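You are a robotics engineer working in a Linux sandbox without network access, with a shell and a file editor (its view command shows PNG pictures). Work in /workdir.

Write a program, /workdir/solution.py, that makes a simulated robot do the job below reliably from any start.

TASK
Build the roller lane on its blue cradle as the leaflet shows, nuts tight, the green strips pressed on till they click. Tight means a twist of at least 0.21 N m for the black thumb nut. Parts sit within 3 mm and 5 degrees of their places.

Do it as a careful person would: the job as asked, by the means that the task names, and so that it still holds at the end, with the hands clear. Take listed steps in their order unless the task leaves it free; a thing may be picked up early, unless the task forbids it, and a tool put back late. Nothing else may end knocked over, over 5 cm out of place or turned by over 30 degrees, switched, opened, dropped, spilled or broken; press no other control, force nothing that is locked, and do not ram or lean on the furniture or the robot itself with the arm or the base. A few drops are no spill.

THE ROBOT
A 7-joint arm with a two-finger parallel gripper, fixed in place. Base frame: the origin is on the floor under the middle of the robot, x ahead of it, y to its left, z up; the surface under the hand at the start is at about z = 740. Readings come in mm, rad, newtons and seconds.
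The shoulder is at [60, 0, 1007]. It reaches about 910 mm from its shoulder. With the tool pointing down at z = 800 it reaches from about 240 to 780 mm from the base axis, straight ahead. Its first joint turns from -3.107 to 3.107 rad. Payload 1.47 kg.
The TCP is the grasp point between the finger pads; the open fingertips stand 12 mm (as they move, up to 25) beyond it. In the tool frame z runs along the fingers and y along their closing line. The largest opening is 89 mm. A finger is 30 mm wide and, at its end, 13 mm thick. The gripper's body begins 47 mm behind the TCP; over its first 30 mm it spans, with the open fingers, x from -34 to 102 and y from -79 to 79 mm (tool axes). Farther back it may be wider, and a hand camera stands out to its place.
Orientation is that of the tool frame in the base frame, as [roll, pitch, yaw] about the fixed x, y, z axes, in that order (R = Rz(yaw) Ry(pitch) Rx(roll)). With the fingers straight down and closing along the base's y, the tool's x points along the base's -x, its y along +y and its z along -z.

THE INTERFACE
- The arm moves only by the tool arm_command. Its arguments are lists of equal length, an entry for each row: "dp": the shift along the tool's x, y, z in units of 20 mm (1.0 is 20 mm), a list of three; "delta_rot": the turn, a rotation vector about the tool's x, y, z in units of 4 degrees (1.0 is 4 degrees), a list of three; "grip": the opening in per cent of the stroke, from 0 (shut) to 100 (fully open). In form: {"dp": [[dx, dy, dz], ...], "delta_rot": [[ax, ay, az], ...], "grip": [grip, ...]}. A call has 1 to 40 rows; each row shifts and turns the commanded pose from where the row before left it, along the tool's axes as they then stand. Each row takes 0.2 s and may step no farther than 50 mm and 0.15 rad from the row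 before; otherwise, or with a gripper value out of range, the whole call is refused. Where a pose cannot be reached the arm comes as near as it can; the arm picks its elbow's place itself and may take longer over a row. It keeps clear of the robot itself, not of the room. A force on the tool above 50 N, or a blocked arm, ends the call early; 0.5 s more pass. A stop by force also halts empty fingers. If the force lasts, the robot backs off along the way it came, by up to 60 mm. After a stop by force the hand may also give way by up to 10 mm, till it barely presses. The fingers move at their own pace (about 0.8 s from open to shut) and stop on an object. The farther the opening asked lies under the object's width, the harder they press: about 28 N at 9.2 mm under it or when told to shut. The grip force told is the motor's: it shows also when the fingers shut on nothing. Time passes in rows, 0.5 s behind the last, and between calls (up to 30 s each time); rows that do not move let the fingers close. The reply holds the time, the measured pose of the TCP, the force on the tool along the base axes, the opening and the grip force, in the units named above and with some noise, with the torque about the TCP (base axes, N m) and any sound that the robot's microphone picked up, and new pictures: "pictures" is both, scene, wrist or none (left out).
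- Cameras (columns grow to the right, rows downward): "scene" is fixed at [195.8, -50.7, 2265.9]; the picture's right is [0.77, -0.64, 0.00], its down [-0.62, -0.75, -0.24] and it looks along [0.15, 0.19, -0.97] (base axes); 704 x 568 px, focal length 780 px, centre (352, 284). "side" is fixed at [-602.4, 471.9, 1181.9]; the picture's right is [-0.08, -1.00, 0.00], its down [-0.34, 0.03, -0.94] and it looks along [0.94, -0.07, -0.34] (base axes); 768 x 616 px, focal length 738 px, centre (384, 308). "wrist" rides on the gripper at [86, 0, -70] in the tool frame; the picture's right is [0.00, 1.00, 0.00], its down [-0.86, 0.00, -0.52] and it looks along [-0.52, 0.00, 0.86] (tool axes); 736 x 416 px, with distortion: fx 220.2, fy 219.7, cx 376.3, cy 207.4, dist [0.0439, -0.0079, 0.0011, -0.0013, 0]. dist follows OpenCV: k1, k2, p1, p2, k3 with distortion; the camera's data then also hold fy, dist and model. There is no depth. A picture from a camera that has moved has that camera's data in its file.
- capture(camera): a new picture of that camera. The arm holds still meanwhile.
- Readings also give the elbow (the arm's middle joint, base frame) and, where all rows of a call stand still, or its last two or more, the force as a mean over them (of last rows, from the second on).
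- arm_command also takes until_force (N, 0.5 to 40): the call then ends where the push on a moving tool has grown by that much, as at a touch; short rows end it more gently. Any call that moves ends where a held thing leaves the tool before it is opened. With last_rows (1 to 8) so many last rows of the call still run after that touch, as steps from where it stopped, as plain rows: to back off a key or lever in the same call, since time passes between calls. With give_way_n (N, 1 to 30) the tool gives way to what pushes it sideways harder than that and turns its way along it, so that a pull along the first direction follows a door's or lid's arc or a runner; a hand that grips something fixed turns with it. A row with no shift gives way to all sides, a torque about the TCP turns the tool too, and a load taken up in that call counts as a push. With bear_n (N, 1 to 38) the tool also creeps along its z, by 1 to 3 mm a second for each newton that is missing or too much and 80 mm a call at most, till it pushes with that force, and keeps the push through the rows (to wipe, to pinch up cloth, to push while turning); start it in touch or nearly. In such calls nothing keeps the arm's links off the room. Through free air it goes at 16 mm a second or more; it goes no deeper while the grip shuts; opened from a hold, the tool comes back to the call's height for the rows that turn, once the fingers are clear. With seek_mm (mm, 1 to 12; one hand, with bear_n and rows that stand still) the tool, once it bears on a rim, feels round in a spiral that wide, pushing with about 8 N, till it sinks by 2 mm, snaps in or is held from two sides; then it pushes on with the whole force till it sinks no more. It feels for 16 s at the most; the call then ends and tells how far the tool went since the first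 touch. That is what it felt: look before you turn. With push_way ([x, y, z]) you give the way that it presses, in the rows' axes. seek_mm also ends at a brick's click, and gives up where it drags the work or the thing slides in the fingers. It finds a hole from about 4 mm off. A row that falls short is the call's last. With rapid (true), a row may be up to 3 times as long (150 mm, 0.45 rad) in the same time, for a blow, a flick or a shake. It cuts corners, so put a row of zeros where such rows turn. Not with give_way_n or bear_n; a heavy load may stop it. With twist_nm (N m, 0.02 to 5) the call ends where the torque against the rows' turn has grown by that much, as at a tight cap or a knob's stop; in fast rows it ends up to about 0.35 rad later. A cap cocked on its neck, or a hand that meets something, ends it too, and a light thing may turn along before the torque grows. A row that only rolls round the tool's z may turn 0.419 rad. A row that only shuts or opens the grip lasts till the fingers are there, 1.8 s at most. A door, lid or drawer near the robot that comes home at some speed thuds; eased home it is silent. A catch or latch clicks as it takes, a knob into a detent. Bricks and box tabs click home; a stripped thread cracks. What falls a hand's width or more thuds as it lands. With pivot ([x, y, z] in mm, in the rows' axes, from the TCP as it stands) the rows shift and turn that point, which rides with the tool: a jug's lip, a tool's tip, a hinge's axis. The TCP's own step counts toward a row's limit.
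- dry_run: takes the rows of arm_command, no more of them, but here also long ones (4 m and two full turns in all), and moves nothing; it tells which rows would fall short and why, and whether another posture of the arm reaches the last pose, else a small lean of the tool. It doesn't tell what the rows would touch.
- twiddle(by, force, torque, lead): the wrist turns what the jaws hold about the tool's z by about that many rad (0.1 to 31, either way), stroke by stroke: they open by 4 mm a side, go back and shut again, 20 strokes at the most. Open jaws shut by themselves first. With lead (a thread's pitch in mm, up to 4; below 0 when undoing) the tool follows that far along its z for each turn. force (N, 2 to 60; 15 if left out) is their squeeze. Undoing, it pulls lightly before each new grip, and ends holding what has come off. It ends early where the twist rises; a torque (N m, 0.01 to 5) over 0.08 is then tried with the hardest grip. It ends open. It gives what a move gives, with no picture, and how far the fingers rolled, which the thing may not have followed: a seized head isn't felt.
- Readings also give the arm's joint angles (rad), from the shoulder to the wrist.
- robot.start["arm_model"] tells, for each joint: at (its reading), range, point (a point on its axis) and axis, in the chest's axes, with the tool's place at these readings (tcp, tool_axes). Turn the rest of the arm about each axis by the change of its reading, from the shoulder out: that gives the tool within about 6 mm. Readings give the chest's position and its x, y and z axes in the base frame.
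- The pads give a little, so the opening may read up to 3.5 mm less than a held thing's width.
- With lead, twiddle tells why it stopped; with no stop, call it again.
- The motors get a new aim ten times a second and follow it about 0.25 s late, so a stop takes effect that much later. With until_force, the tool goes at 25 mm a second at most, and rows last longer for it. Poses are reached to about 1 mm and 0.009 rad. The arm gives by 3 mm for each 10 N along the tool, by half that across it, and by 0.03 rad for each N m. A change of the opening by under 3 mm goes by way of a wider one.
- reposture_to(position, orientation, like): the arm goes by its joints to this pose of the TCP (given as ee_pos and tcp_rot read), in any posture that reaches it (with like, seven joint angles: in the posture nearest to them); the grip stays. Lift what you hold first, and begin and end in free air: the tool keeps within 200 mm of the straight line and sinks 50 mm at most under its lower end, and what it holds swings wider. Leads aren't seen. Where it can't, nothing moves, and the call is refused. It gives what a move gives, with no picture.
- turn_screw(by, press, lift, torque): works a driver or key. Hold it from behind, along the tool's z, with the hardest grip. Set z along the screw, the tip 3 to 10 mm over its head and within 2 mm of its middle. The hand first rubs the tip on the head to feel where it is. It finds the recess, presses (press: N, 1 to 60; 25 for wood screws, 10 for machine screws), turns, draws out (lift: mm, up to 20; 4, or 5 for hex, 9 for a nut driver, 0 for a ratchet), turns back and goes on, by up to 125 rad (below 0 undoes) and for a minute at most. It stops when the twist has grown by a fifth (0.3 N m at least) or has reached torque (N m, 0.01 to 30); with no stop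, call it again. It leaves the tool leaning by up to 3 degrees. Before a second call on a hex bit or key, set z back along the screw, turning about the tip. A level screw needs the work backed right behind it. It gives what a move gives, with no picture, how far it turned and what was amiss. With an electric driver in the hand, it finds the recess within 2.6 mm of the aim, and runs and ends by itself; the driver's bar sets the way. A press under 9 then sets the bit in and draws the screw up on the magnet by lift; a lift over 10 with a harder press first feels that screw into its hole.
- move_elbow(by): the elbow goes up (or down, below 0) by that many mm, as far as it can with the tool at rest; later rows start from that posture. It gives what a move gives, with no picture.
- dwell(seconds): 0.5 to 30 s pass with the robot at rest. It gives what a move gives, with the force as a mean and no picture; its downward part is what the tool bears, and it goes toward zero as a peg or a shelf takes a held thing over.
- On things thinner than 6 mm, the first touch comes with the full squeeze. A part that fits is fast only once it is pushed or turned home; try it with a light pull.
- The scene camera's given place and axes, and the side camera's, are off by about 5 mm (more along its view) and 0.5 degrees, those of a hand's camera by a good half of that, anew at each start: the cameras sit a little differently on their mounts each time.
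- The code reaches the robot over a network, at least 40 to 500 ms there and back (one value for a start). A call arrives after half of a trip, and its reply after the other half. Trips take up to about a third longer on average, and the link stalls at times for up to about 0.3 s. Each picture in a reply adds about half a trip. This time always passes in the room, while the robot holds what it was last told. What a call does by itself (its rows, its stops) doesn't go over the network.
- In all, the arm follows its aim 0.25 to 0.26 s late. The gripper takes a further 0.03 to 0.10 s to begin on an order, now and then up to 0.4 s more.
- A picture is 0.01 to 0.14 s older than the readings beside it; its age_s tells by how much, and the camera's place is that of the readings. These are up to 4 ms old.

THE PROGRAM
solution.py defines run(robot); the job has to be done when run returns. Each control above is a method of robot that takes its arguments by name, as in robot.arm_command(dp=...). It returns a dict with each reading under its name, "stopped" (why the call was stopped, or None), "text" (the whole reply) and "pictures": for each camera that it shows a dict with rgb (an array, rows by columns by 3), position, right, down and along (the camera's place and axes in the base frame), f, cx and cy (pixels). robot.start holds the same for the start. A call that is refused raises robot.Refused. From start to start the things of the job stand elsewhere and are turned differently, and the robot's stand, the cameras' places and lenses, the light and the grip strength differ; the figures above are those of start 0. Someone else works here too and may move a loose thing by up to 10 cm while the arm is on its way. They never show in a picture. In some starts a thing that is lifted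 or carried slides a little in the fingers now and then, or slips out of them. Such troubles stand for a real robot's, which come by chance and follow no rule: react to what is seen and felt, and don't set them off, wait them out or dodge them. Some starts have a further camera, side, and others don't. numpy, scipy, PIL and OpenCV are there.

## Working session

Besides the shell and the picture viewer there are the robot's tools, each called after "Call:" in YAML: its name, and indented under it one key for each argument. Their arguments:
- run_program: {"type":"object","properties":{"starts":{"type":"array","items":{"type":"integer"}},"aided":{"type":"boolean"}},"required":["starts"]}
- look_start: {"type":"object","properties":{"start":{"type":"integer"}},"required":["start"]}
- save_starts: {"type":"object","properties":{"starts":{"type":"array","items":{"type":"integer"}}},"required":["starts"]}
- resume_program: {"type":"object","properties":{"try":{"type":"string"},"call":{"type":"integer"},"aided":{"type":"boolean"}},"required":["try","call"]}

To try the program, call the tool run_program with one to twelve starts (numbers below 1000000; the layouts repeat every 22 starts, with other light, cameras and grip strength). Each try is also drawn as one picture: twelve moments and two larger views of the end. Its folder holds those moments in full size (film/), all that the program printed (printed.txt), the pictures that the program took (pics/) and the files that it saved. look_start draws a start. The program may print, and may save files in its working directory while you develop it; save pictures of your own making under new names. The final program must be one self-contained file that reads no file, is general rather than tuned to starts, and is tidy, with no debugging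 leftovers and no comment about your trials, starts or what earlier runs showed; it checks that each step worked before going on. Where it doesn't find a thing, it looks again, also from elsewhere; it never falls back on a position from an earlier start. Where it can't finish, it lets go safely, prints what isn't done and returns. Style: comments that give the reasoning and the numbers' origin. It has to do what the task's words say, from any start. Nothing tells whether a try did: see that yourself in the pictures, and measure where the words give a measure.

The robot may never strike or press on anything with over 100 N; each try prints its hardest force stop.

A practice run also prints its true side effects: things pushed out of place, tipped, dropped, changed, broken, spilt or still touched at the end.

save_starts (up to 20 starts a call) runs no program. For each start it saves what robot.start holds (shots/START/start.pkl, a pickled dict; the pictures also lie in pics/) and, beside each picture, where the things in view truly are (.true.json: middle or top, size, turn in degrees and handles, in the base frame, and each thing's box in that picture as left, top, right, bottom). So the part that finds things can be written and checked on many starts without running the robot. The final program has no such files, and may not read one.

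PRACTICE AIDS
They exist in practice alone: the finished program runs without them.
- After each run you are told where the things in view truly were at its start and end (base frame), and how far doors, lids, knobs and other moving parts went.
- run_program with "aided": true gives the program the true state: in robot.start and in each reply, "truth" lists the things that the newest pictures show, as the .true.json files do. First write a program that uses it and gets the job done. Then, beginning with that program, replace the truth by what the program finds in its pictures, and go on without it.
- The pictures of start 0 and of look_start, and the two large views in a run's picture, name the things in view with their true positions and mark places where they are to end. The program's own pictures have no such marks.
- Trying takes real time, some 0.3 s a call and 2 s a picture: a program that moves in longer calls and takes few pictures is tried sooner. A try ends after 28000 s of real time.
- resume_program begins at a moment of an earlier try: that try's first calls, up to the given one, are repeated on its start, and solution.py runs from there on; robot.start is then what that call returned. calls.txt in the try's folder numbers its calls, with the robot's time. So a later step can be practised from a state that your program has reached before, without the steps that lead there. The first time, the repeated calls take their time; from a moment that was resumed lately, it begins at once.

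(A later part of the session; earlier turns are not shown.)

Call:
run_program:
  starts: [0,4,5,6,11,12]
  aided: true

```text
start 0: the program ran to its end; ended at 1381 s after 824 calls; force stops 0; side effects: none; picture: runs/016_start0/film.png
truly, at the start (base frame, mm): blue lane cradle middle [387.0, 235.0, 757.0], turned -45.0 degrees; slotted rail middle [467.0, 368.0, 757.0], turned -45.0 degrees; slotted rail middle [524.0, 417.0, 757.0], turned 131.0 degrees; white roller middle [57.0, 564.0, 751.0], turned 73.0 degrees; white roller middle [70.0, 427.0, 751.0], turned 136.0 degrees; white roller middle [298.0, 518.0, 762.0], turned 45.0 degrees; white roller middle [233.0, 583.0, 762.0], turned 45.0 degrees; red brake roller middle [154.0, 692.0, 751.0], turned 0.0 degrees; white roller middle [249.0, 371.0, 751.0], turned -91.0 degrees; white roller middle [200.0, 616.0, 762.0], turned 45.0 degrees; red brake roller middle [360.0, 637.0, 751.0], turned 65.0 degrees; yellow end stop middle [584.0, 134.0, 782.0], turned -46.0 degrees; green guide strip middle [755.0, -68.0, 751.0], turned -125.0 degrees; green guide strip middle [762.0, 77.0, 751.0], turned 49.0 degrees; black thumb nut middle [627.0, 205.0, 762.0], turned 126.0 degrees; black thumb nut middle [497.0, 32.0, 762.0], turned 39.0 degrees
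truly, at the end (base frame, mm): blue lane cradle middle [383.0, 236.0, 757.0], turned -46.0 degrees; slotted rail middle [409.0, 312.0, 773.0], turned -46.0 degrees; slotted rail middle [307.0, 213.0, 773.0], turned 134.0 degrees; white roller middle [399.0, 219.0, 777.0], turned 44.0 degrees; white roller middle [427.0, 191.0, 777.0], turned 44.0 degrees; white roller middle [260.0, 363.0, 777.0], turned 44.0 degrees; white roller middle [288.0, 335.0, 777.0], turned 44.0 degrees; red brake roller middle [456.0, 162.0, 777.0], turned 44.0 degrees; white roller middle [343.0, 277.0, 777.0], turned -136.0 degrees; white roller middle [316.0, 306.0, 777.0], turned 44.0 degrees; red brake roller middle [371.0, 248.0, 777.0], turned 44.0 degrees; yellow end stop middle [482.0, 135.0, 781.0], turned -46.0 degrees; green guide strip middle [322.0, 228.0, 795.0], turned 134.0 degrees; green guide strip middle [394.0, 297.0, 795.0], turned -46.0 degrees; black thumb nut middle [484.0, 246.0, 781.0], turned 108.0 degrees; black thumb nut middle [231.0, 279.0, 781.0], turned 20.0 degrees
se now lies on the r']
1278 #751 p151   feel True [ 0.2 50.9 46.7] y-0.6 p0.7 r0.1 F [2.2, -1.7, 1.0] M [-0.22, -0.21, -0.02]
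1288 #759 p154   measure 3 guide strip [-1.  50.5 44.2] y-0.6 p-0.1 r-1.4 m0.91 moved 0.8  err[-0.8 -0.1  0.2] yaw 0.2 tilt 0 
1288 #759 p154 ==== STEP 16 guide strip
1288 #759 p154 PICK guide strip [512.9  50.6  -0.3] y100.2 p0.1 r0.0
1300 #767 p157   measure 3 guide strip [512.3  49.8  -0.7] y100.2 p-0.1 r0.1 m0.99 moved 1.0  err[0.9 0.6 0.1] yaw 0.1 tilt 0 
1304 #770 p158   follow 1 guide strip [512.5  47.9  -0.7] y100.2 p-0.0 r0.1 m0.98 moved 1.9  err[-1.   0.9  0.1] yaw 0.0 tilt 0 
1304 #770 p158   measure 4 guide strip [512.2  49.9  -0.8] y100.2 p-0.0 r0.1 m0.98 moved 0.1  err[ 0.9  0.8 -0. ] yaw 0.1 tilt 0 
1314 #777 p158   feel False [511.5  51.1  20.3] y100.1 p-0.1 r0.3 F [0.7, 0.8, -1.1] M [0.0, 0.0, 0.01]
1321 #781 p159   slide [0. 0. 6.] 0 deg planned  err[-0.   0.2  5.4] yaw 0.1 tilt 0 
1321 #781 p159   cradle match 0.49 share 0.18
      1328.6 #786 arm_ n=19 {'until_force': 10} p=[322.2, 228.4, 823.3] F=[3.5, -0.7, -2.2] M=[0.18, 0.02, 0.01] w=10.2 q3=0.48 q7=1.42 ['heard: snap', 'stopped in row 16: the force on the tool changed by as much as was asked; the commanded pose now lies on the r']
1329 #786 p159   feel True [ -1.9 -48.5  43.8] y-0.9 p-0.2 r-0.1 F [3.5, -0.7, -2.2] M [0.18, 0.02, 0.01]
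1339 #794 p162   measure 3 guide strip [ -2.9 -48.8  44.5] y-0.9 p-0.1 r-2.7 m0.90 moved 0.6  err[-0.8  0.5  0.6] yaw 0.0 tilt 0 
1339 #794 p162 ==== STEP 17 end stop
1339 #794 p162 PICK end stop [248.3  69.8   8.4] y88.4 p0.0 r0.1
1349 #802 p165   measure 3 end stop [249.4  69.6   5.5] y88.9 p-0.1 r-0.5 m0.77 moved 3.2  err[ 0.3  0.8 -3.1] yaw -0.3 tilt 0 
1352 #805 p166   follow 1 end stop [249.2  67.2   5.5] y88.7 p-0.1 r-0.5 m0.53 moved 2.4  err[ 0.4  3.2 -3.1] yaw -0.4 tilt 0 
1352 #805 p166   measure 4 end stop [249.4  69.6   5.4] y88.9 p-0.1 r-0.5 m0.67 moved 0.1  err[ 0.3  0.8 -3.2] yaw -0.3 tilt 0 
1360 #809 p166   feel False [249.3  68.8  50.5] y88.7 p-0.1 r-0.4 F [0.9, -0.5, -0.8] M [0.0, 0.01, 0.02]
1363 #813 p167   slide [ 0.  0. -2.] 0 deg planned  err[-0.1  0.7 -3.6] yaw 0.1 tilt 0 
1363 #813 p167   cradle match 0.52 share 0.15
1372 #815 p167   feel True [176.1  -1.5   6.5] y89.2 p-0.1 r-0.0 F [-0.7, -0.2, 0.4] M [0.01, 0.04, -0.02]
1379 #823 p170   measure 3 end stop [175.4  -1.5   5.5] y89.2 p-0.2 r-0.3 m0.73 moved 2.1  err[ 1.4  0.3 -2.1] yaw 0.1 tilt 0 
The lane is built.
1381 #824 p170 END cpu 159 real 1632

start 4: the program ran to its end; ended at 1588 s after 866 calls; force stops 0; side effects: none; picture: runs/016_start4/film.png
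truly, at the start (base frame, mm): blue lane cradle middle [390.0, 193.0, 757.0], turned -90.0 degrees; slotted rail middle [538.0, 195.0, 757.0], turned -95.0 degrees; slotted rail middle [634.0, 202.0, 757.0], turned -94.0 degrees; white roller middle [410.0, 503.0, 760.0], turned 78.0 degrees; white roller middle [383.0, 594.0, 762.0], turned 0.0 degrees; white roller middle [287.0, 532.0, 751.0], turned -97.0 degrees; white roller middle [651.0, 537.0, 751.0], turned -143.0 degrees; red brake roller middle [490.0, 678.0, 751.0], turned -79.0 degrees; white roller middle [388.0, 395.0, 751.0], turned -155.0 degrees; white roller middle [332.0, 665.0, 751.0], turned -168.0 degrees; red brake roller middle [603.0, 656.0, 751.0], turned 110.0 degrees; yellow end stop middle [516.0, -97.0, 782.0], turned -114.0 degrees; green guide strip middle [487.0, -244.0, 751.0], turned 11.0 degrees; green guide strip middle [472.0, -177.0, 751.0], turned -1.0 degrees; black thumb nut middle [350.0, -22.0, 762.0], turned -83.0 degrees; black thumb nut middle [436.0, 0.0, 762.0], turned -76.0 degrees
truly, at the end (base frame, mm): blue lane cradle middle [389.0, 192.0, 757.0], turned -90.0 degrees; slotted rail middle [460.0, 229.0, 773.0], turned -90.0 degrees; slotted rail middle [318.0, 230.0, 773.0], turned 90.0 degrees; white roller middle [389.0, 129.0, 777.0], turned 0.0 degrees; white roller middle [389.0, 329.0, 777.0], turned 0.0 degrees; white roller middle [388.0, 369.0, 777.0], turned 180.0 degrees; white roller middle [390.0, 169.0, 777.0], turned 180.0 degrees; red brake roller middle [390.0, 210.0, 777.0], turned 180.0 degrees; white roller middle [389.0, 289.0, 777.0], turned 180.0 degrees; white roller middle [389.0, 249.0, 777.0], turned 180.0 degrees; red brake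 roller middle [603.0, 656.0, 751.0], turned 110.0 degrees; yellow end stop middle [516.0, -97.0, 782.0], turned -114.0 degrees; green guide strip middle [487.0, -244.0, 751.0], turned 11.0 degrees; green guide strip middle [472.0, -177.0, 751.0], turned -1.0 degrees; black thumb nut middle [468.0, 128.0, 781.0], turned -99.0 degrees; black thumb nut middle [310.0, 329.0, 781.0], turned -63.0 degrees
#789 p170   plan red roller None 1.8s
1428 #789 p170 PICK red roller [-429.6  212.7   10.7] y20.6 p0.0 r-0.0
1440 #797 p173   measure 3 red roller [-429.3  212.2   10.6] y20.4 p0.0 r-0.0 m0.94 moved 0.5  err[ 1.5 -1.2 -0.2] yaw 0.1 tilt 8 
1440 #797 p173   plan red roller None 6.8s
Part 14 (red roller): there is no grasp for the red roller.
1454 #803 p176   follow 3 cradle [-0.8  0.4 -0.1] y0.2 p0.2 r-0.1 m0.70 moved 1.3  err[ 2.  -0.3  0.3] yaw -0.1 tilt 0 
1454 #803 p176 ==== STEP 14 red roller
1454 #803 p176 PICK red roller [-429.3  212.2   10.6] y20.4 p0.0 r-0.0
1467 #811 p179   measure 3 red roller [-429.4  212.5   10.7] y20.5 p0.0 r-0.0 m0.95 moved 0.3  err[ 1.5 -0.9 -0.1] yaw 0.3 tilt 8 
1467 #811 p179   plan red roller None 2.3s
1467 #811 p179 PICK red roller [-429.4  212.5   10.7] y20.5 p0.0 r-0.0
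1480 #819 p182   measure 3 red roller [-429.6  212.5   10.7] y20.6 p0.0 r-0.0 m0.96 moved 0.2  err[ 1.3 -0.9 -0.1] yaw 0.4 tilt 8 
1480 #819 p182   plan red roller None 6.2s
Part 14 (red roller): there is no grasp for the red roller.
1494 #825 p185   follow 3 cradle [ 5.8  0.2 -0. ] y0.3 p0.2 r-0.1 m0.50 moved 6.6  err[ 3.4 -0.4 -1. ] yaw 0.0 tilt 0 
1494 #825 p185 ==== STEP 14 red roller
1494 #825 p185   plan red roller None 4.3s
1494 #825 p185 PICK red roller [-429.6  212.5   10.7] y20.6 p0.0 r-0.0
1509 #833 p188   measure 3 red roller [-429.2  212.7   10.8] y20.6 p0.0 r-0.0 m0.95 moved 0.4  err[ 1.7 -0.8 -0.1] yaw 0.3 tilt 8 
1509 #833 p188   plan red roller None 3.5s
1509 #833 p188 PICK red roller [-429.2  212.7   10.8] y20.6 p0.0 r-0.0
1522 #841 p191   measure 3 red roller [-429.4  212.4   10.7] y20.5 p0.0 r-0.0 m0.95 moved 0.4  err[ 1.5 -1.  -0.2] yaw 0.2 tilt 8 
1522 #841 p191   plan red roller None 24.9s
Part 14 (red roller): there is no grasp for the red roller.
1555 #847 p194   follow 3 cradle [ 6.6 -0.5 -0. ] y-6.6 p0.1 r-0.1 m0.02 moved 1.0  err[-3.2 -1.8 -3.5] yaw -6.8 tilt 0 
1562 #853 p197   follow 3 cradle [ 6.7  6.7 -0. ] y5.4 p0.1 r-0.1 m0.00 moved 6.5  err[-1.8  7.2 -2.5] yaw 5.2 tilt 0 
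Part 14 (red roller): the cradle was not found.
1574 #859 p200   follow 3 cradle [ 6.  2. -0.] y-8.2 p0.1 r-0.1 m0.00 moved 1.8  err[-3.4  0.5 -3.5] yaw -8.5 tilt 0 
1581 #865 p203   follow 3 cradle [ 6.6  4.4 -0. ] y-5.9 p0.1 r-0.1 m0.00 moved 4.3  err[-1.9  4.3 -2.5] yaw -6.2 tilt 0 
Part 14 (red roller): the cradle was not found.
Not done: parts 14 (red roller), 15 (guide strip), 16 (guide strip), 17 (end stop).
1588 #866 p203 END cpu 279 real 1901

start 5: the program ran to its end; ended at 1551 s after 918 calls; force stops 0; side effects: none; picture: runs/016_start5/film.png
truly, at the start (base frame, mm): blue lane cradle middle [340.0, -107.0, 757.0], turned -90.0 degrees; slotted rail middle [498.0, -76.0, 757.0], turned -88.0 degrees; slotted rail middle [601.0, -93.0, 757.0], turned -88.0 degrees; white roller middle [247.0, 322.0, 751.0], turned 53.0 degrees; white roller middle [350.0, 349.0, 756.0], turned -98.0 degrees; white roller middle [477.0, 156.0, 762.0], turned 0.0 degrees; white roller middle [583.0, 195.0, 751.0], turned -114.0 degrees; red brake roller middle [246.0, 171.0, 751.0], turned -94.0 degrees; white roller middle [333.0, 156.0, 762.0], turned 0.0 degrees; white roller middle [498.0, 335.0, 757.0], turned 114.0 degrees; red brake roller middle [459.0, 119.0, 751.0], turned 1.0 degrees; yellow end stop middle [574.0, -341.0, 782.0], turned -100.0 degrees; green guide strip middle [492.0, -425.0, 751.0], turned -174.0 degrees; green guide strip middle [375.0, -479.0, 751.0], turned 3.0 degrees; black thumb nut middle [511.0, -530.0, 762.0], turned -32.0 degrees; black thumb nut middle [348.0, -311.0, 762.0], turned -95.0 degrees
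truly, at the end (base frame, mm): blue lane cradle middle [340.0, -106.0, 757.0], turned -90.0 degrees; slotted rail middle [411.0, -69.0, 773.0], turned -91.0 degrees; slotted rail middle [269.0, -68.0, 773.0], turned 90.0 degrees; white roller middle [340.0, -49.0, 777.0], turned -1.0 degrees; white roller middle [340.0, -128.0, 777.0], turned 179.0 degrees; white roller middle [341.0, 31.0, 777.0], turned 0.0 degrees; white roller middle [341.0, -8.0, 777.0], turned 180.0 degrees; red brake roller middle [339.0, -209.0, 777.0], turned 180.0 degrees; white roller middle [341.0, 71.0, 777.0], turned -1.0 degrees; white roller middle [339.0, -168.0, 777.0], turned 0.0 degrees; red brake roller middle [340.0, -88.0, 777.0], turned 0.0 degrees; yellow end stop middle [338.0, -247.0, 781.0], turned -90.0 degrees; green guide strip middle [390.0, -69.0, 795.0], turned 89.0 degrees; green guide strip middle [291.0, -68.0, 795.0], turned -90.0 degrees; black thumb nut middle [419.0, 31.0, 781.0], turned -24.0 degrees; black thumb nut middle [418.0, -169.0, 781.0], turned -113.0 degrees
lies on the r']
1447 #848 p159   feel True [ 0.1 48.1 43.9] y-0.5 p-0.2 r-0.3 F [-3.1, -2.1, 0.0] M [0.04, -0.05, 0.02]
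1457 #856 p162   measure 3 guide strip [-1.5 48.6 43.8] y-0.5 p0.1 r-1.8 m0.89 moved 0.8  err[-0.6  0.2 -0.2] yaw 0.5 tilt 0 
1457 #856 p162 ==== STEP 16 guide strip
1457 #856 p162 PICK guide strip [410.9  36.1   0.1] y93.4 p0.1 r-5.4
1469 #864 p165   measure 3 guide strip [409.5  35.    0. ] y93.4 p-0.0 r0.1 m0.99 moved 1.7  err[ 1.3 -0.6  0.2] yaw 0.4 tilt 0 
1474 #867 p166   follow 1 guide strip [409.6  35.1   0.1] y93.3 p0.0 r0.1 m0.99 moved 0.2  err[ 1.4 -0.7  0.3] yaw 0.3 tilt 0 
1474 #867 p166   measure 4 guide strip [409.6  35.2   0.1] y93.4 p0.0 r0.1 m0.99 moved 0.2  err[ 1.4 -0.7  0.3] yaw 0.4 tilt 0 
1481 #872 p166   feel False [411.2  35.6  20.1] y93.3 p-0.1 r0.1 F [-0.7, -0.3, -1.2] M [0.0, -0.04, 0.0]
1488 #876 p167   slide [0. 0. 4.] 0 deg planned  err[ 0.8  0.1 -0. ] yaw -0.3 tilt 0 
1488 #876 p167   cradle match 0.63 share 0.17
      1494.4 #879 arm_ n=19 {'until_force': 10} p=[291.0, -69.1, 817.9] F=[0.5, 0.9, -2.0] M=[0.14, -0.03, -0.04] w=10.0 q3=0.57 q7=0.95 ['heard: snap', 'stopped in row 19: the force on the tool changed by as much as was asked; the commanded pose now lies on the r']
1494 #879 p167   feel True [ -1.2 -50.3  40.3] y-0.3 p-0.1 r-0.1 F [0.5, 0.9, -2.0] M [0.14, -0.03, -0.04]
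1504 #887 p170   measure 3 guide strip [ -1.9 -49.7  43.7] y-0.4 p-0.0 r-0.9 m0.85 moved 0.6  err[ 0.1  0.7 -0.4] yaw -0.4 tilt 0 
1504 #887 p170 ==== STEP 17 end stop
1504 #887 p170 PICK end stop [270.9 233.2   8.6] y80.3 p-0.0 r0.0
1515 #895 p173   measure 3 end stop [271.7 232.5   6.1] y79.6 p-0.2 r-0.7 m0.73 moved 2.7  err[-0.2 -0.  -2.8] yaw -0.4 tilt 0 
1518 #898 p174   follow 1 end stop [271.2 231.3   6.1] y79.6 p-0.2 r-0.7 m0.41 moved 1.3  err[ 0.   1.3 -2.8] yaw -0.4 tilt 0 
1518 #898 p174   measure 4 end stop [271.8 232.5   6.1] y79.5 p-0.2 r-0.8 m0.60 moved 0.1  err[-0.2  0.  -2.8] yaw -0.4 tilt 0 
1526 #902 p174   feel False [272.6 233.   51.5] y79.7 p-0.0 r-0.7 F [0.0, -0.2, -0.6] M [-0.04, 0.01, 0.03]
1531 #906 p175   slide [ 0.  0. -2.] 0 deg planned  err[-0.1 -0.1 -2.6] yaw 0.5 tilt 1 
1531 #906 p175   cradle match 0.52 share 0.14
1540 #909 p175   feel True [177.3  -2.4   7.3] y89.5 p-0.1 r-0.1 F [0.2, -0.1, 0.5] M [-0.01, -0.03, -0.02]
1549 #917 p178   measure 3 end stop [176.4  -2.3   6.4] y89.4 p0.0 r0.5 m0.81 moved 1.7  err[ 0.3 -0.9 -1.6] yaw -0.6 tilt 0 
The lane is built.
1551 #918 p178 END cpu 191 real 1777

start 6: the program ran to its end; ended at 1669 s after 815 calls; force stops 0; side effects: none; picture: runs/016_start6/film.png
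truly, at the start (base frame, mm): blue lane cradle middle [387.0, 306.0, 757.0], turned -45.0 degrees; slotted rail middle [461.0, 442.0, 757.0], turned -42.0 degrees; slotted rail middle [426.0, 610.0, 757.0], turned 136.0 degrees; white roller middle [100.0, 394.0, 751.0], turned 132.0 degrees; white roller middle [75.0, 552.0, 762.0], turned 43.0 degrees; white roller middle [275.0, 549.0, 762.0], turned 43.0 degrees; white roller middle [212.0, 616.0, 762.0], turned 43.0 degrees; red brake roller middle [107.0, 518.0, 762.0], turned 43.0 degrees; white roller middle [48.0, 622.0, 751.0], turned 6.0 degrees; white roller middle [154.0, 774.0, 751.0], turned 3.0 degrees; red brake roller middle [244.0, 582.0, 762.0], turned 43.0 degrees; yellow end stop middle [573.0, 190.0, 782.0], turned -51.0 degrees; green guide strip middle [659.0, 137.0, 751.0], turned 49.0 degrees; green guide strip middle [698.0, 106.0, 751.0], turned 47.0 degrees; black thumb nut middle [661.0, 314.0, 762.0], turned 71.0 degrees; black thumb nut middle [764.0, -2.0, 762.0], turned -56.0 degrees
truly, at the end (base frame, mm): blue lane cradle middle [386.0, 306.0, 757.0], turned -45.0 degrees; slotted rail middle [409.0, 382.0, 773.0], turned -45.0 degrees; slotted rail middle [310.0, 282.0, 773.0], turned 135.0 degrees; white roller middle [402.0, 290.0, 777.0], turned 45.0 degrees; white roller middle [317.0, 374.0, 777.0], turned 45.0 degrees; white roller middle [260.0, 431.0, 777.0], turned 45.0 degrees; white roller middle [289.0, 402.0, 777.0], turned 45.0 degrees; red brake roller middle [459.0, 233.0, 777.0], turned 45.0 degrees; white roller middle [346.0, 346.0, 777.0], turned 45.0 degrees; white roller middle [431.0, 261.0, 777.0], turned 45.0 degrees; red brake roller middle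 [374.0, 318.0, 777.0], turned 45.0 degrees; yellow end stop middle [486.0, 206.0, 781.0], turned -45.0 degrees; green guide strip middle [394.0, 367.0, 795.0], turned 135.0 degrees; green guide strip middle [325.0, 297.0, 795.0], turned 135.0 degrees; black thumb nut middle [486.0, 317.0, 781.0], turned 55.0 degrees; black thumb nut middle [345.0, 458.0, 781.0], turned -42.0 degrees
.6 #742 arm_ n=19 {'until_force': 10} p=[394.5, 366.9, 818.8] F=[-1.9, 0.3, 2.8] M=[0.0, 0.07, 0.02] w=9.9 q3=0.50 q7=-1.35 ['heard: snap']
1539 #742 p145   feel False [ 1.8 50.  40.1] y179.9 p-0.2 r0.0 F [-1.9, 0.3, 2.8] M [0.0, 0.07, 0.02]
1553 #750 p148   measure 3 guide strip [ 1.8 50.2 44. ] y180.0 p-0.1 r-1.8 m0.85 moved 0.9  err[ 0.2 -0.2 -0.1] yaw 0.0 tilt 0 
1553 #750 p148 ==== STEP 16 guide strip
1553 #750 p148 PICK guide strip [403.   80.7   0.7] y92.2 p0.0 r-4.9
1569 #758 p151   measure 3 guide strip [401.6  79.6   0.7] y92.2 p0.0 r-0.0 m0.98 moved 1.7  err[-0.  -0.1  0.2] yaw 0.3 tilt 0 
1573 #761 p152   follow 1 guide strip [401.6  80.1   0.8] y92.2 p0.1 r-0.0 m0.99 moved 0.4  err[ 0.4 -0.1  0.2] yaw 0.2 tilt 0 
1573 #761 p152   measure 4 guide strip [401.6  79.7   0.7] y92.2 p0.1 r-0.0 m0.98 moved 0.0  err[ 0.  -0.1  0.2] yaw 0.3 tilt 0 
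1582 #765 p152   feel False [400.4  80.5  20.2] y92.3 p0.2 r0.0 F [0.4, 0.1, 0.0] M [0.0, -0.05, -0.01]
1589 #769 p153   slide [0.  0.  4.5] 0 deg planned  err[-0.  -0.4  0.2] yaw -0.2 tilt 0 
1589 #769 p153   cradle match 0.49 share 0.21
      1599.3 #774 arm_ n=19 {'until_force': 10} p=[325.6, 296.4, 817.3] F=[2.5, -0.9, 1.6] M=[0.13, 0.02, 0.06] w=10.0 q3=0.61 q7=-1.50 ['heard: snap']
1599 #774 p153   feel False [  3.  -48.6  39.4] y179.9 p0.0 r-0.1 F [2.5, -0.9, 1.6] M [0.13, 0.02, 0.06]
1612 #782 p156   measure 3 guide strip [  2.2 -48.9  44.4] y-180.0 p-0.0 r1.6 m0.86 moved 0.8  err[0.4 0.  0.3] yaw 0.1 tilt 0 
1612 #782 p156 ==== STEP 17 end stop
1612 #782 p156 PICK end stop [254.8  49.2   9.5] y84.1 p-0.0 r-0.1
1627 #790 p159   measure 3 end stop [253.3  50.    9.4] y83.7 p-0.0 r-0.1 m0.63 moved 1.8  err[ 0.4  0.8 -0. ] yaw -0.2 tilt 0 
1630 #793 p160   follow 1 end stop [253.6  52.2   9.4] y83.9 p-0.0 r-0.1 m0.47 moved 2.1  err[ 0.3 -1.3 -0. ] yaw -0.1 tilt 0 
1630 #793 p160   measure 4 end stop [253.3  50.    9.3] y83.8 p-0.0 r-0.1 m0.58 moved 0.1  err[ 0.3  0.8 -0.1] yaw -0.2 tilt 0 
1643 #800 p160   feel False [251.6  50.4  55.6] y83.7 p0.1 r0.1 F [0.1, -0.2, -0.1] M [0.01, -0.02, -0.02]
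1648 #804 p161   slide [0. 0. 1.] 0 deg planned  err[0.5 0.8 0.4] yaw 0.1 tilt 1 
1648 #804 p161   cradle match 0.50 share 0.16
1656 #806 p161   feel True [180.6  -0.1   8.1] y89.9 p-0.0 r0.0 F [0.0, 0.5, -0.5] M [-0.03, 0.01, 0.02]
1666 #814 p164   measure 3 end stop [180.   -0.1   6.2] y89.9 p-0.0 r0.6 m0.67 moved 1.7  err[ 0.5  0.8 -2.2] yaw -0.0 tilt 0 
The lane is built.
1669 #815 p164 END cpu 193 real 1826

start 11: the program ran to its end; ended at 914 s after 580 calls; force stops 0; side effects: none; picture: runs/016_start11/film.png
truly, at the start (base frame, mm): blue lane cradle middle [387.0, 235.0, 757.0], turned -45.0 degrees; slotted rail middle [474.0, 373.0, 757.0], turned -44.0 degrees; slotted rail middle [536.0, 409.0, 757.0], turned -44.0 degrees; white roller middle [163.0, 449.0, 762.0], turned 45.0 degrees; white roller middle [98.0, 514.0, 762.0], turned 45.0 degrees; white roller middle [255.0, 564.0, 760.0], turned -33.0 degrees; white roller middle [151.0, 575.0, 760.0], turned 135.0 degrees; red brake roller middle [373.0, 622.0, 751.0], turned -46.0 degrees; white roller middle [252.0, 355.0, 751.0], turned 68.0 degrees; white roller middle [197.0, 683.0, 751.0], turned 38.0 degrees; red brake roller middle [27.0, 535.0, 751.0], turned 32.0 degrees; yellow end stop middle [696.0, 216.0, 782.0], turned -49.0 degrees; green guide strip middle [776.0, 138.0, 751.0], turned 48.0 degrees; green guide strip middle [719.0, -47.0, 751.0], turned -116.0 degrees; black thumb nut middle [526.0, 84.0, 762.0], turned -155.0 degrees; black thumb nut middle [637.0, 139.0, 762.0], turned 135.0 degrees
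truly, at the end (base frame, mm): blue lane cradle middle [385.0, 234.0, 757.0], turned -45.0 degrees; slotted rail middle [410.0, 310.0, 773.0], turned -45.0 degrees; slotted rail middle [309.0, 211.0, 773.0], turned 134.0 degrees; white roller middle [163.0, 449.0, 762.0], turned 45.0 degrees; white roller middle [98.0, 514.0, 762.0], turned 45.0 degrees; white roller middle [255.0, 564.0, 760.0], turned -33.0 degrees; white roller middle [151.0, 575.0, 760.0], turned 135.0 degrees; red brake roller middle [373.0, 622.0, 751.0], turned -46.0 degrees; white roller middle [574.0, 4.0, 751.0], turned 45.0 degrees; white roller middle [197.0, 683.0, 751.0], turned 38.0 degrees; red brake roller middle [27.0, 535.0, 751.0], turned 32.0 degrees; yellow end stop middle [696.0, 216.0, 782.0], turned -49.0 degrees; green guide strip middle [776.0, 138.0, 751.0], turned 48.0 degrees; green guide strip middle [719.0, -47.0, 751.0], turned -116.0 degrees; black thumb nut middle [233.0, 276.0, 781.0], turned -172.0 degrees; black thumb nut middle [635.0, 153.0, 753.0], turned 177.0 degrees
yaw -78.6 tilt 80 
831 #511 p121   plan thumb nut None 0.0s
831 #511 p121 PICK thumb nut [290.9 104.5  10.2] y143.4 p-79.7 r-0.0
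841 #519 p124   measure 3 thumb nut [290.7 104.4  10.1] y142.9 p-79.7 r-0.0 m0.80 moved 0.3  err[-0.4  0.6  0.3] yaw -79.1 tilt 80 
841 #519 p124   plan thumb nut None 0.0s
Part 6 (thumb nut): there is no grasp for the thumb nut.
848 #525 p127   follow 3 cradle [ 2.1 -2.2 -0. ] y-0.3 p0.2 r-0.1 m0.64 moved 0.2  err[-1.  -0.2  0.3] yaw -0.4 tilt 0 
848 #525 p127 ==== STEP 6 thumb nut
848 #525 p127 PICK thumb nut [290.7 104.4  10.1] y142.9 p-79.7 r-0.0
859 #533 p130   measure 3 thumb nut [290.8 104.2  10. ] y143.6 p-79.8 r-0.0 m0.73 moved 0.3  err[-0.4  0.9  0. ] yaw -78.4 tilt 80 
859 #533 p130   plan thumb nut None 0.0s
859 #533 p130 PICK thumb nut [290.8 104.2  10. ] y143.6 p-79.8 r-0.0
867 #541 p133   measure 3 thumb nut [290.7 104.2  10.1] y143.1 p-79.8 r-0.0 m0.71 moved 0.2  err[-0.4  0.8  0.2] yaw -78.9 tilt 80 
867 #541 p133   plan thumb nut None 0.0s
867 #541 p133 PICK thumb nut [290.7 104.2  10.1] y143.1 p-79.8 r-0.0
876 #549 p136   measure 3 thumb nut [290.7 104.2  10.2] y142.6 p-79.7 r-0.0 m0.75 moved 0.1  err[-0.5  0.6  0.2] yaw -79.4 tilt 80 
876 #549 p136   plan thumb nut None 0.0s
Part 6 (thumb nut): there is no grasp for the thumb nut.
883 #555 p139   follow 3 cradle [ 1.3 -2.4 -0.4] y-0.2 p0.3 r-0.0 m0.62 moved 0.9  err[-1.6 -0.4  0. ] yaw -0.3 tilt 0 
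883 #555 p139 ==== STEP 6 thumb nut
883 #555 p139 PICK thumb nut [290.7 104.2  10.2] y142.6 p-79.7 r-0.0
894 #563 p142   measure 3 thumb nut [291.  104.5  10.1] y143.1 p-79.7 r-0.0 m0.75 moved 0.4  err[-0.5  0.4  0.1] yaw -78.9 tilt 80 
894 #563 p142   plan thumb nut None 0.0s
894 #563 p142 PICK thumb nut [291.  104.5  10.1] y143.1 p-79.7 r-0.0
902 #571 p145   measure 3 thumb nut [290.7 104.3  10.2] y142.9 p-79.7 r-0.0 m0.77 moved 0.3  err[-0.5  0.7  0.2] yaw -79.1 tilt 80 
902 #571 p145   plan thumb nut None 0.0s
902 #571 p145 PICK thumb nut [290.7 104.3  10.2] y142.9 p-79.7 r-0.0
911 #579 p148   measure 3 thumb nut [290.9 104.4  10.1] y142.8 p-79.7 r-0.0 m0.80 moved 0.3  err[-0.5  0.4  0.1] yaw -79.2 tilt 80 
911 #579 p148   plan thumb nut None 0.0s
Part 6 (thumb nut): there is no grasp for the thumb nut.
Not done: parts 6 (thumb nut), 7 (white roller), 8 (white roller), 9 (white roller), 10 (white roller), 11 (red roller), 12 (white roller), 13 (white roller), 14 (red roller), 15 (guide strip), 16 (guide strip), 17 (end stop).
914 #580 p148 END cpu 131 real 1115

start 12: the program ran to its end; ended at 1538 s after 870 calls; force stops 0; side effects: none; picture: runs/016_start12/film.png
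truly, at the start (base frame, mm): blue lane cradle middle [422.0, 271.0, 757.0], turned -45.0 degrees; slotted rail middle [489.0, 399.0, 757.0], turned -44.0 degrees; slotted rail middle [564.0, 467.0, 757.0], turned 140.0 degrees; white roller middle [199.0, 484.0, 762.0], turned 45.0 degrees; white roller middle [47.0, 531.0, 751.0], turned -142.0 degrees; white roller middle [217.0, 694.0, 751.0], turned -145.0 degrees; white roller middle [300.0, 583.0, 760.0], turned -46.0 degrees; red brake roller middle [166.0, 517.0, 762.0], turned 45.0 degrees; white roller middle [258.0, 426.0, 758.0], turned -60.0 degrees; white roller middle [360.0, 698.0, 751.0], turned -18.0 degrees; red brake roller middle [112.0, 610.0, 756.0], turned -38.0 degrees; yellow end stop middle [733.0, 241.0, 782.0], turned -25.0 degrees; green guide strip middle [776.0, -32.0, 751.0], turned -129.0 degrees; green guide strip middle [695.0, 38.0, 751.0], turned 46.0 degrees; black thumb nut middle [638.0, 246.0, 762.0], turned 51.0 degrees; black thumb nut middle [567.0, 61.0, 762.0], turned 81.0 degrees
truly, at the end (base frame, mm): blue lane cradle middle [421.0, 270.0, 757.0], turned -45.0 degrees; slotted rail middle [445.0, 347.0, 773.0], turned -45.0 degrees; slotted rail middle [344.0, 246.0, 773.0], turned 135.0 degrees; white roller middle [325.0, 367.0, 777.0], turned 45.0 degrees; white roller middle [379.0, 310.0, 777.0], turned -135.0 degrees; white roller middle [465.0, 226.0, 777.0], turned -135.0 degrees; white roller middle [353.0, 339.0, 777.0], turned -135.0 degrees; red brake roller middle [409.0, 283.0, 777.0], turned 45.0 degrees; white roller middle [296.0, 396.0, 777.0], turned -135.0 degrees; white roller middle [436.0, 254.0, 777.0], turned 45.0 degrees; red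 brake roller middle [493.0, 197.0, 777.0], turned -135.0 degrees; yellow end stop middle [520.0, 170.0, 781.0], turned -45.0 degrees; green guide strip middle [359.0, 261.0, 795.0], turned 135.0 degrees; green guide strip middle [430.0, 331.0, 795.0], turned -45.0 degrees; black thumb nut middle [522.0, 281.0, 781.0], turned 32.0 degrees; black thumb nut middle [410.0, 170.0, 781.0], turned 63.0 degrees
p-0.1 r0.0 m1.00 moved 1.3  err[ 0.2 -1.2  0. ] yaw 0.2 tilt 0 
1445 #807 p153   follow 1 guide strip [501.5  36.8   0.1] y96.1 p-0.1 r0.0 m1.00 moved 1.1  err[ 1.  -0.5  0.1] yaw 0.2 tilt 0 
1445 #807 p153   measure 4 guide strip [502.2  36.   -0. ] y96.1 p-0.1 r-0.0 m0.94 moved 0.1  err[ 0.2 -1.1  0. ] yaw 0.2 tilt 0 
1455 #814 p153   feel False [501.1  35.7  19.7] y96.1 p0.1 r-0.1 F [-0.4, -0.3, -0.6] M [-0.01, 0.01, -0.03]
1462 #818 p154   slide [0. 0. 1.] 0 deg planned  err[ 0.4  0.4 -0.5] yaw 0.3 tilt 0 
1462 #818 p154   cradle match 0.60 share 0.19
1468 #821 p154   feel True [ -0.5 -47.9  49.6] y-0.3 p0.1 r-0.3 F [-0.7, 0.3, -0.2] M [-0.06, -0.06, 0.0]
1470 #822 p154   feel False [ -0.3 -48.2  55.3] y-0.3 p-0.1 r-0.4 F [0.2, 0.2, -0.5] M [0.01, -0.02, 0.0]
      1477.9 #828 arm_ n=19 {'until_force': 10} p=[356.1, 264.2, 820.4] F=[-2.1, 1.4, -2.0] M=[0.04, -0.02, -0.05] w=10.3 q3=0.30 q7=1.82 ['heard: snap', 'stopped in row 16: the force on the tool changed by as much as was asked; the commanded pose now lies on the r']
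1478 #828 p154   feel True [ -1.3 -50.9  43.4] y-0.2 p-0.0 r-0.2 F [-2.1, 1.4, -2.0] M [0.04, -0.02, -0.05]
1490 #836 p157   measure 3 guide strip [ -0.7 -51.   44.5] y-0.1 p0.1 r-2.2 m0.90 moved 1.8  err[0.5 0.3 0.6] yaw -0.0 tilt 0 
1490 #836 p157 ==== STEP 17 end stop
1490 #836 p157 PICK end stop [278.4 199.    9.1] y110.0 p0.0 r0.0
1501 #844 p160   measure 3 end stop [278.8 198.8   9. ] y109.6 p0.0 r-0.0 m0.81 moved 0.5  err[-0.8  0.3 -0. ] yaw -0.3 tilt 0 
1504 #847 p161   follow 1 end stop [279.5 198.8   9. ] y110.6 p0.0 r-0.0 m0.59 moved 0.6  err[-1.4  0.5 -0. ] yaw 0.7 tilt 0 
1504 #847 p161   measure 4 end stop [278.8 198.8   9. ] y109.6 p0.0 r-0.0 m0.74 moved 0.0  err[-0.7  0.3 -0. ] yaw -0.3 tilt 0 
1513 #853 p161   feel False [279.4 199.3  53. ] y109.5 p-0.1 r0.1 F [0.4, 0.2, 0.2] M [-0.03, 0.01, 0.01]
1518 #857 p162   slide [0. 0. 0.] 0 deg planned  err[-0.3 -0.4 -0. ] yaw 0.1 tilt 1 
1518 #857 p162   cradle match 0.37 share 0.13
1523 #859 p162   feel True [178.4  -0.4  24.5] y89.9 p-0.3 r-0.0 F [-0.7, -1.6, 0.4] M [-0.06, 0.04, 0.0]
1526 #860 p162   seek [177.7  -0.9   8.6] y90.5 p0.8 r0.4 stopped in row 3: it sank and bears again, or is h
1528 #861 p162   feel True [177.7  -1.    8.5] y90.5 p0.7 r0.4 F [-0.7, 0.5, 0.8] M [-0.03, 0.01, 0.02]
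1536 #869 p165   measure 3 end stop [177.9  -1.    8.8] y90.4 p0.0 r-0.0 m0.43 moved 1.2  err[-0.8 -0.8  0.9] yaw 0.5 tilt 0 
The lane is built.
1538 #870 p165 END cpu 175 real 1779
```

```bash
cd /workdir && ls && wc -l src/*.py dev/*.py && cat mk.sh && cat dev/hdr.py && cat src/10_geom.py src/20_parts.py
```

```text
bak
dev
final.py
lay.py
mk.sh
pics
runs
shots
solution.py
src
start0
tmp
tools_m.py
   159 src/10_geom.py
    40 src/20_parts.py
   297 src/30_sight.py
   179 src/40_arm.py
    96 src/50_kinds.py
   137 src/60_bench.py
   314 src/70_hand.py
   200 src/80_build.py
    43 dev/arm1.py
    34 dev/base0.py
    47 dev/col.py
    11 dev/hdr.py
    14 dev/hm.py
    98 dev/hook.py
    28 dev/kin0.py
    20 dev/lib.py
    25 dev/m1.py
    53 dev/m2.py
    22 dev/m3.py
   103 dev/meas.py
     1 dev/model0.py
    25 dev/ortho.py
    31 dev/p1.py
    19 dev/p2.py
    20 dev/reach.py
    58 dev/t2.py
    20 dev/t3.py
    20 dev/t4.py
     6 dev/v1.py
    38 dev/v2.py
    16 dev/v3.py
    15 dev/v4.py
    23 dev/x1.py
    15 dev/x2.py
    14 dev/x3.py
  2241 total
#!/bin/sh
cat dev/hdr.py src/*.py > final.py
if [ "$1" = final ]; then cp final.py solution.py; else cat final.py dev/hook.py $1 > solution.py; fi
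python3 -m pyflakes final.py 2>/dev/null; python3 -c "import solution"
import contextlib
import dataclasses
import functools
import itertools

import cv2
import numpy as np
from scipy.ndimage import gaussian_filter1d
from scipy.spatial import cKDTree
from scipy.spatial.transform import Rotation

# ---------------------------------------------------------------- geometry
# Lengths are in mm, and a pose is a 4 x 4 matrix in the base frame unless said otherwise.

UP = np.array([0.0, 0.0, 1.0])
BENCH = 740.0                       # height of the bench top, from the task


def frame(p=(0, 0, 0), R=None):
    T = np.eye(4)
    T[:3, 3] = p
    if R is not None:
        T[:3, :3] = R
    return T


def spin(axis, degrees):
    """A turn about the x, y or z axis (0, 1, 2)."""
    return frame(R=Rotation.from_rotvec(np.eye(3)[axis] * np.radians(degrees)).as_matrix())


def shift(x=0.0, y=0.0, z=0.0):
    return frame((x, y, z))


def lifted(T, dz):
    return shift(z=dz) @ T


def inv(T):
    return frame(-T[:3, :3].T @ T[:3, 3], T[:3, :3].T)


def apply(T, points):
    return np.asarray(points, float) @ T[:3, :3].T + T[:3, 3]


def unit(v):
    v = np.asarray(v, float)
    return v / np.maximum(np.linalg.norm(v, axis=-1, keepdims=True), 1e-9)


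def nudged(T, d):
    """T shifted by d[:3] and turned by d[3:] (rad), both in its own axes."""
    return T @ frame(d[:3], Rotation.from_rotvec(d[3:]).as_matrix())


def heading(v):
    return np.degrees(np.arctan2(v[1], v[0]))


def distance(A, B):
    return np.linalg.norm(A[:3, 3] - B[:3, 3])


def angle_between(A, B):
    return np.degrees(Rotation.from_matrix(A[:3, :3].T @ B[:3, :3]).magnitude())


def ramp(x, lo, hi):
    return np.clip((x - lo) / (hi - lo), 0, 1)


class Shape:
    """A thing made of boxes and cylinders, with points sampled along its edges.

    A box is (x0, x1, y0, y1, z0, z1), a cylinder (axis, centre, radius, from, to) and a hole the
    rim (centre, radius) in a face that looks up.  The first `painted` solids, boxes before
    cylinders, have the thing's colour; only their outline is sought by colour."""

    def __init__(self, colour=None, boxes=(), cylinders=(), holes=(), painted=None, step=4.0):
        self.colour, self.step = colour, step
        self.boxes = [np.array(b, float).reshape(3, 2) for b in boxes]
        self.cylinders = [(a, np.array(c, float), r, lo, hi) for a, c, r, lo, hi in cylinders]
        count = len(self.boxes) + len(self.cylinders)
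        self.painted = np.arange(count + 1) < (count if painted is None else painted)
        self.painted[-1] = True                       # holes carry the index -1
        self.planes, self.corners, rows, flanks = [], [], [], []
        eye = np.eye(3)
        # An edge row holds a point, its tangent, the normals of its two faces and its solid.
        for k, b in enumerate(self.boxes):
            self.planes.append((np.vstack([-eye, eye]), np.r_[-b[:, 0], b[:, 1]]))
            self.corners.append(np.array(list(itertools.product(*b))))
            for a, i, j in itertools.product(range(3), (0, 1), (0, 1)):
                u, v = (a + 1) % 3, (a + 2) % 3
                rest = np.r_[eye[a], eye[u] * (2 * i - 1), eye[v] * (2 * j - 1), k]
                corner = eye[u] * b[u, i] + eye[v] * b[v, j]
                rows += [np.concatenate([corner + eye[a] * s, rest]) for s in self._along(*b[a])]
        for k, (a, c, r, lo, hi) in enumerate(self.cylinders, len(self.boxes)):
            ring = self._ring(a, 16)
            self.planes.append((np.vstack([ring, -eye[a], eye[a]]), np.r_[ring @ c + 0.98 * r, -lo, hi]))
            self.corners.append(np.vstack([c + r * ring + eye[a] * s for s in (lo, hi)]))
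            flanks += [c + r * ring[::2] + eye[a] * s for s in self._along(lo, hi)]
            for n, (s, sign) in itertools.product(self._ring(a, 32 if r > 6 else 12), ((lo, -1), (hi, 1))):
                rows.append(np.r_[c + r * n + eye[a] * s, np.cross(eye[a], n), n, sign * eye[a], k])
        for c, r in holes:
            rows += [np.r_[c + r * n, np.cross(UP, n), -n, UP, -1] for n in self._ring(2, 16)]
        rows = np.array(rows)
        # An edge that lies in or on another solid of the thing is only a seam.
        seam = np.zeros(len(rows), bool)
        for k, (n, d) in enumerate(self.planes):
            seam |= (rows[:, :3] @ n.T <= d + 0.05).all(1) & (rows[:, 12] != k) & (rows[:, 12] >= 0)
        self.edges = rows[~seam]
        self.hull = np.vstack(self.corners)
        self.skin = np.vstack([self.edges[:, :3], self.hull] + flanks)
        self.lo, self.hi = self.hull.min(0), self.hull.max(0)
        self.middle, self.radius = (self.lo + self.hi) / 2, np.linalg.norm(self.hi - self.lo) / 2

    def _along(self, lo, hi):
        n = int((hi - lo) / self.step + 0.37)
        return lo + (np.arange(n) + 0.5) * (hi - lo) / max(n, 1)

    @staticmethod
    def _ring(axis, n):
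        t = (np.arange(n) + 0.5) * 2 * np.pi / n
        return np.roll(np.c_[np.zeros(n), np.cos(t), np.sin(t)], axis, axis=1)

    def gap(self, points, most):
        """About how far the nearest of the points is from the thing (below 0: inside), up to `most`."""
        points = points[((points > self.lo - most) & (points < self.hi + most)).all(1)]
        return min((points @ n.T - d).max(1).min(initial=most) for n, d in self.planes) if len(points) else most

    def hides(self, eye, points, margin=0.0):
        """Which points the thing hides from the eye (all in the thing's frame)."""
        hidden = np.zeros(len(points), bool)
        ray = points - eye
        reach = 1 - 0.3 / np.linalg.norm(ray, axis=1)
        for n, d in self.planes:
            speed = ray @ n.T
            speed[np.abs(speed) < 1e-9] = 1e-9
            t = (d + margin - 0.02 - n @ eye) / speed
            enter = np.where(speed < 0, t, 0.0).max(1)
            leave = np.where(speed > 0, t, 1.0).min(1)
            hidden |= enter < np.minimum(leave, reach)
        return hidden

    def seen_edges(self, eye):
        """Edge points in sight of the eye: place, tangent, way out, and whether on the painted outline."""
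        e = self.edges
        to_eye = eye - e[:, :3]
        a, b = (e[:, 6:9] * to_eye).sum(1) > 0, (e[:, 9:12] * to_eye).sum(1) > 0
        rows = [np.c_[e[:, :6], e[:, 6:9] + e[:, 9:12], (a ^ b) & self.painted[e[:, 12].astype(int)]][a | b]]
        for k, (axis, c, r, lo, hi) in enumerate(self.cylinders, len(self.boxes)):
            t = np.eye(3)[axis]
            w = (eye - c) * (1 - t)
            cos = r / max(np.linalg.norm(w), r)
            for side in (-1, 1):
                n = cos * unit(w) + side * np.sqrt(1 - cos * cos) * np.cross(t, unit(w))
                rows += [np.concatenate([c + r * n + t * s, t, n, [self.painted[k]]]) for s in self._along(lo, hi)]
        e = np.vstack(rows)
        e = e[~self.hides(eye, e[:, :3])]
        return e[:, :3], e[:, 3:6], e[:, 6:9], e[:, 9] > 0


def gap(a, A, b, B, most=20.0):
    """The room between shape a at pose A and shape b at pose B, up to `most`."""
    D = inv(B) @ A
    if np.linalg.norm(apply(D, a.middle) - b.middle) > a.radius + b.radius + most:
        return most
    return min(b.gap(apply(D, a.skin), most), a.gap(apply(inv(D), b.skin), most))


# ---------------------------------------------------------------- the kit
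# All sizes were measured in close pictures of the hand camera.

def mirrored(boxes):
    """The boxes together with their mirror images across y = 0."""
    return list(boxes) + [(x0, x1, -y1, -y0, z0, z1) for x0, x1, y0, y1, z0, z1 in boxes]


# The cradle's frame lies on the bench midway between the four studs, with x toward the pocket.
STUDS = [(-100, -79), (100, 79), (100, -79), (-100, 79)]
CRADLE = Shape("blue",
               boxes=[(-116, -84, -96, 96, 0, 16), (84, 116, -96, 96, 0, 16),
                      (170.7, 186.5, -33.4, 33.4, 7.5, 28.5)]
               + mirrored([(-84, 84, 14, 36, 0, 14), (116, 190, 14, 36, 0, 7.5)]),
               cylinders=[(2, (x, y, 0), 4, 16, 35) for x, y in STUDS], painted=7)

# A rail's frame lies under its flange, midway between the two holes.
SLOTS = np.arange(-140, 141, 40)
TEETH = np.r_[-160, (SLOTS[:, None] + (-3.5, 3.5)).ravel(), 160].reshape(-1, 2)
RAIL = Shape("pale",
             boxes=[(-160, 160, -31, 15, 0, 3), (-160, 160, -31, -28, 0, 18)]
             + [(x0, x1, -31, -28, 18, 34) for x0, x1 in TEETH],
             holes=[((x, 0, 3), 4.6) for x in (-100, 100)])

ROLLER = [(0, (0, 0, 0), r, -half, half) for r, half in ((11, 43), (4.6, 47), (3, 56))]   # body, hub, axle
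WHITE_ROLLER = Shape("pale", cylinders=ROLLER, painted=1, step=3)
RED_ROLLER = Shape("red", cylinders=ROLLER, painted=1, step=3)
NUT = Shape("dark", cylinders=[(2, (0, 0, 0), 15, 30, 44), (2, (0, 0, 0), 9.5, 0, 30)], painted=1, step=3)
STRIP = Shape("green", boxes=[(-160, 160, -5, 5, 0, 22)])
STOP = Shape("yellow", boxes=[(-42, 42, -7, 7, 24, 66), (-30, 30, -5, 5, 0, 24)], painted=1)   # plate, tongue

# Things that are only to be kept clear of.
HOLDER = Shape(boxes=[(-45, 45, -25, 25, -9, 0), (-38, 38, -11, 11, 0, 15)])      # in the stop's frame
TRAY = Shape("tan", boxes=[(-95, 95, -135, 135, 0, 9)]
             + mirrored([(-95, 95, y - 2, y + 2, 9, 26.6) for y in (22, 122)]))
LEAFLET = Shape("pale", boxes=[(-210, 210, 0, 300, -3, 0)], step=8)
LEAFLET_FOOT = Shape("pale", boxes=[(-210, 210, 0, 50, -3, 0)], step=8)
LEAFLET_LEAN = spin(0, 62)
```

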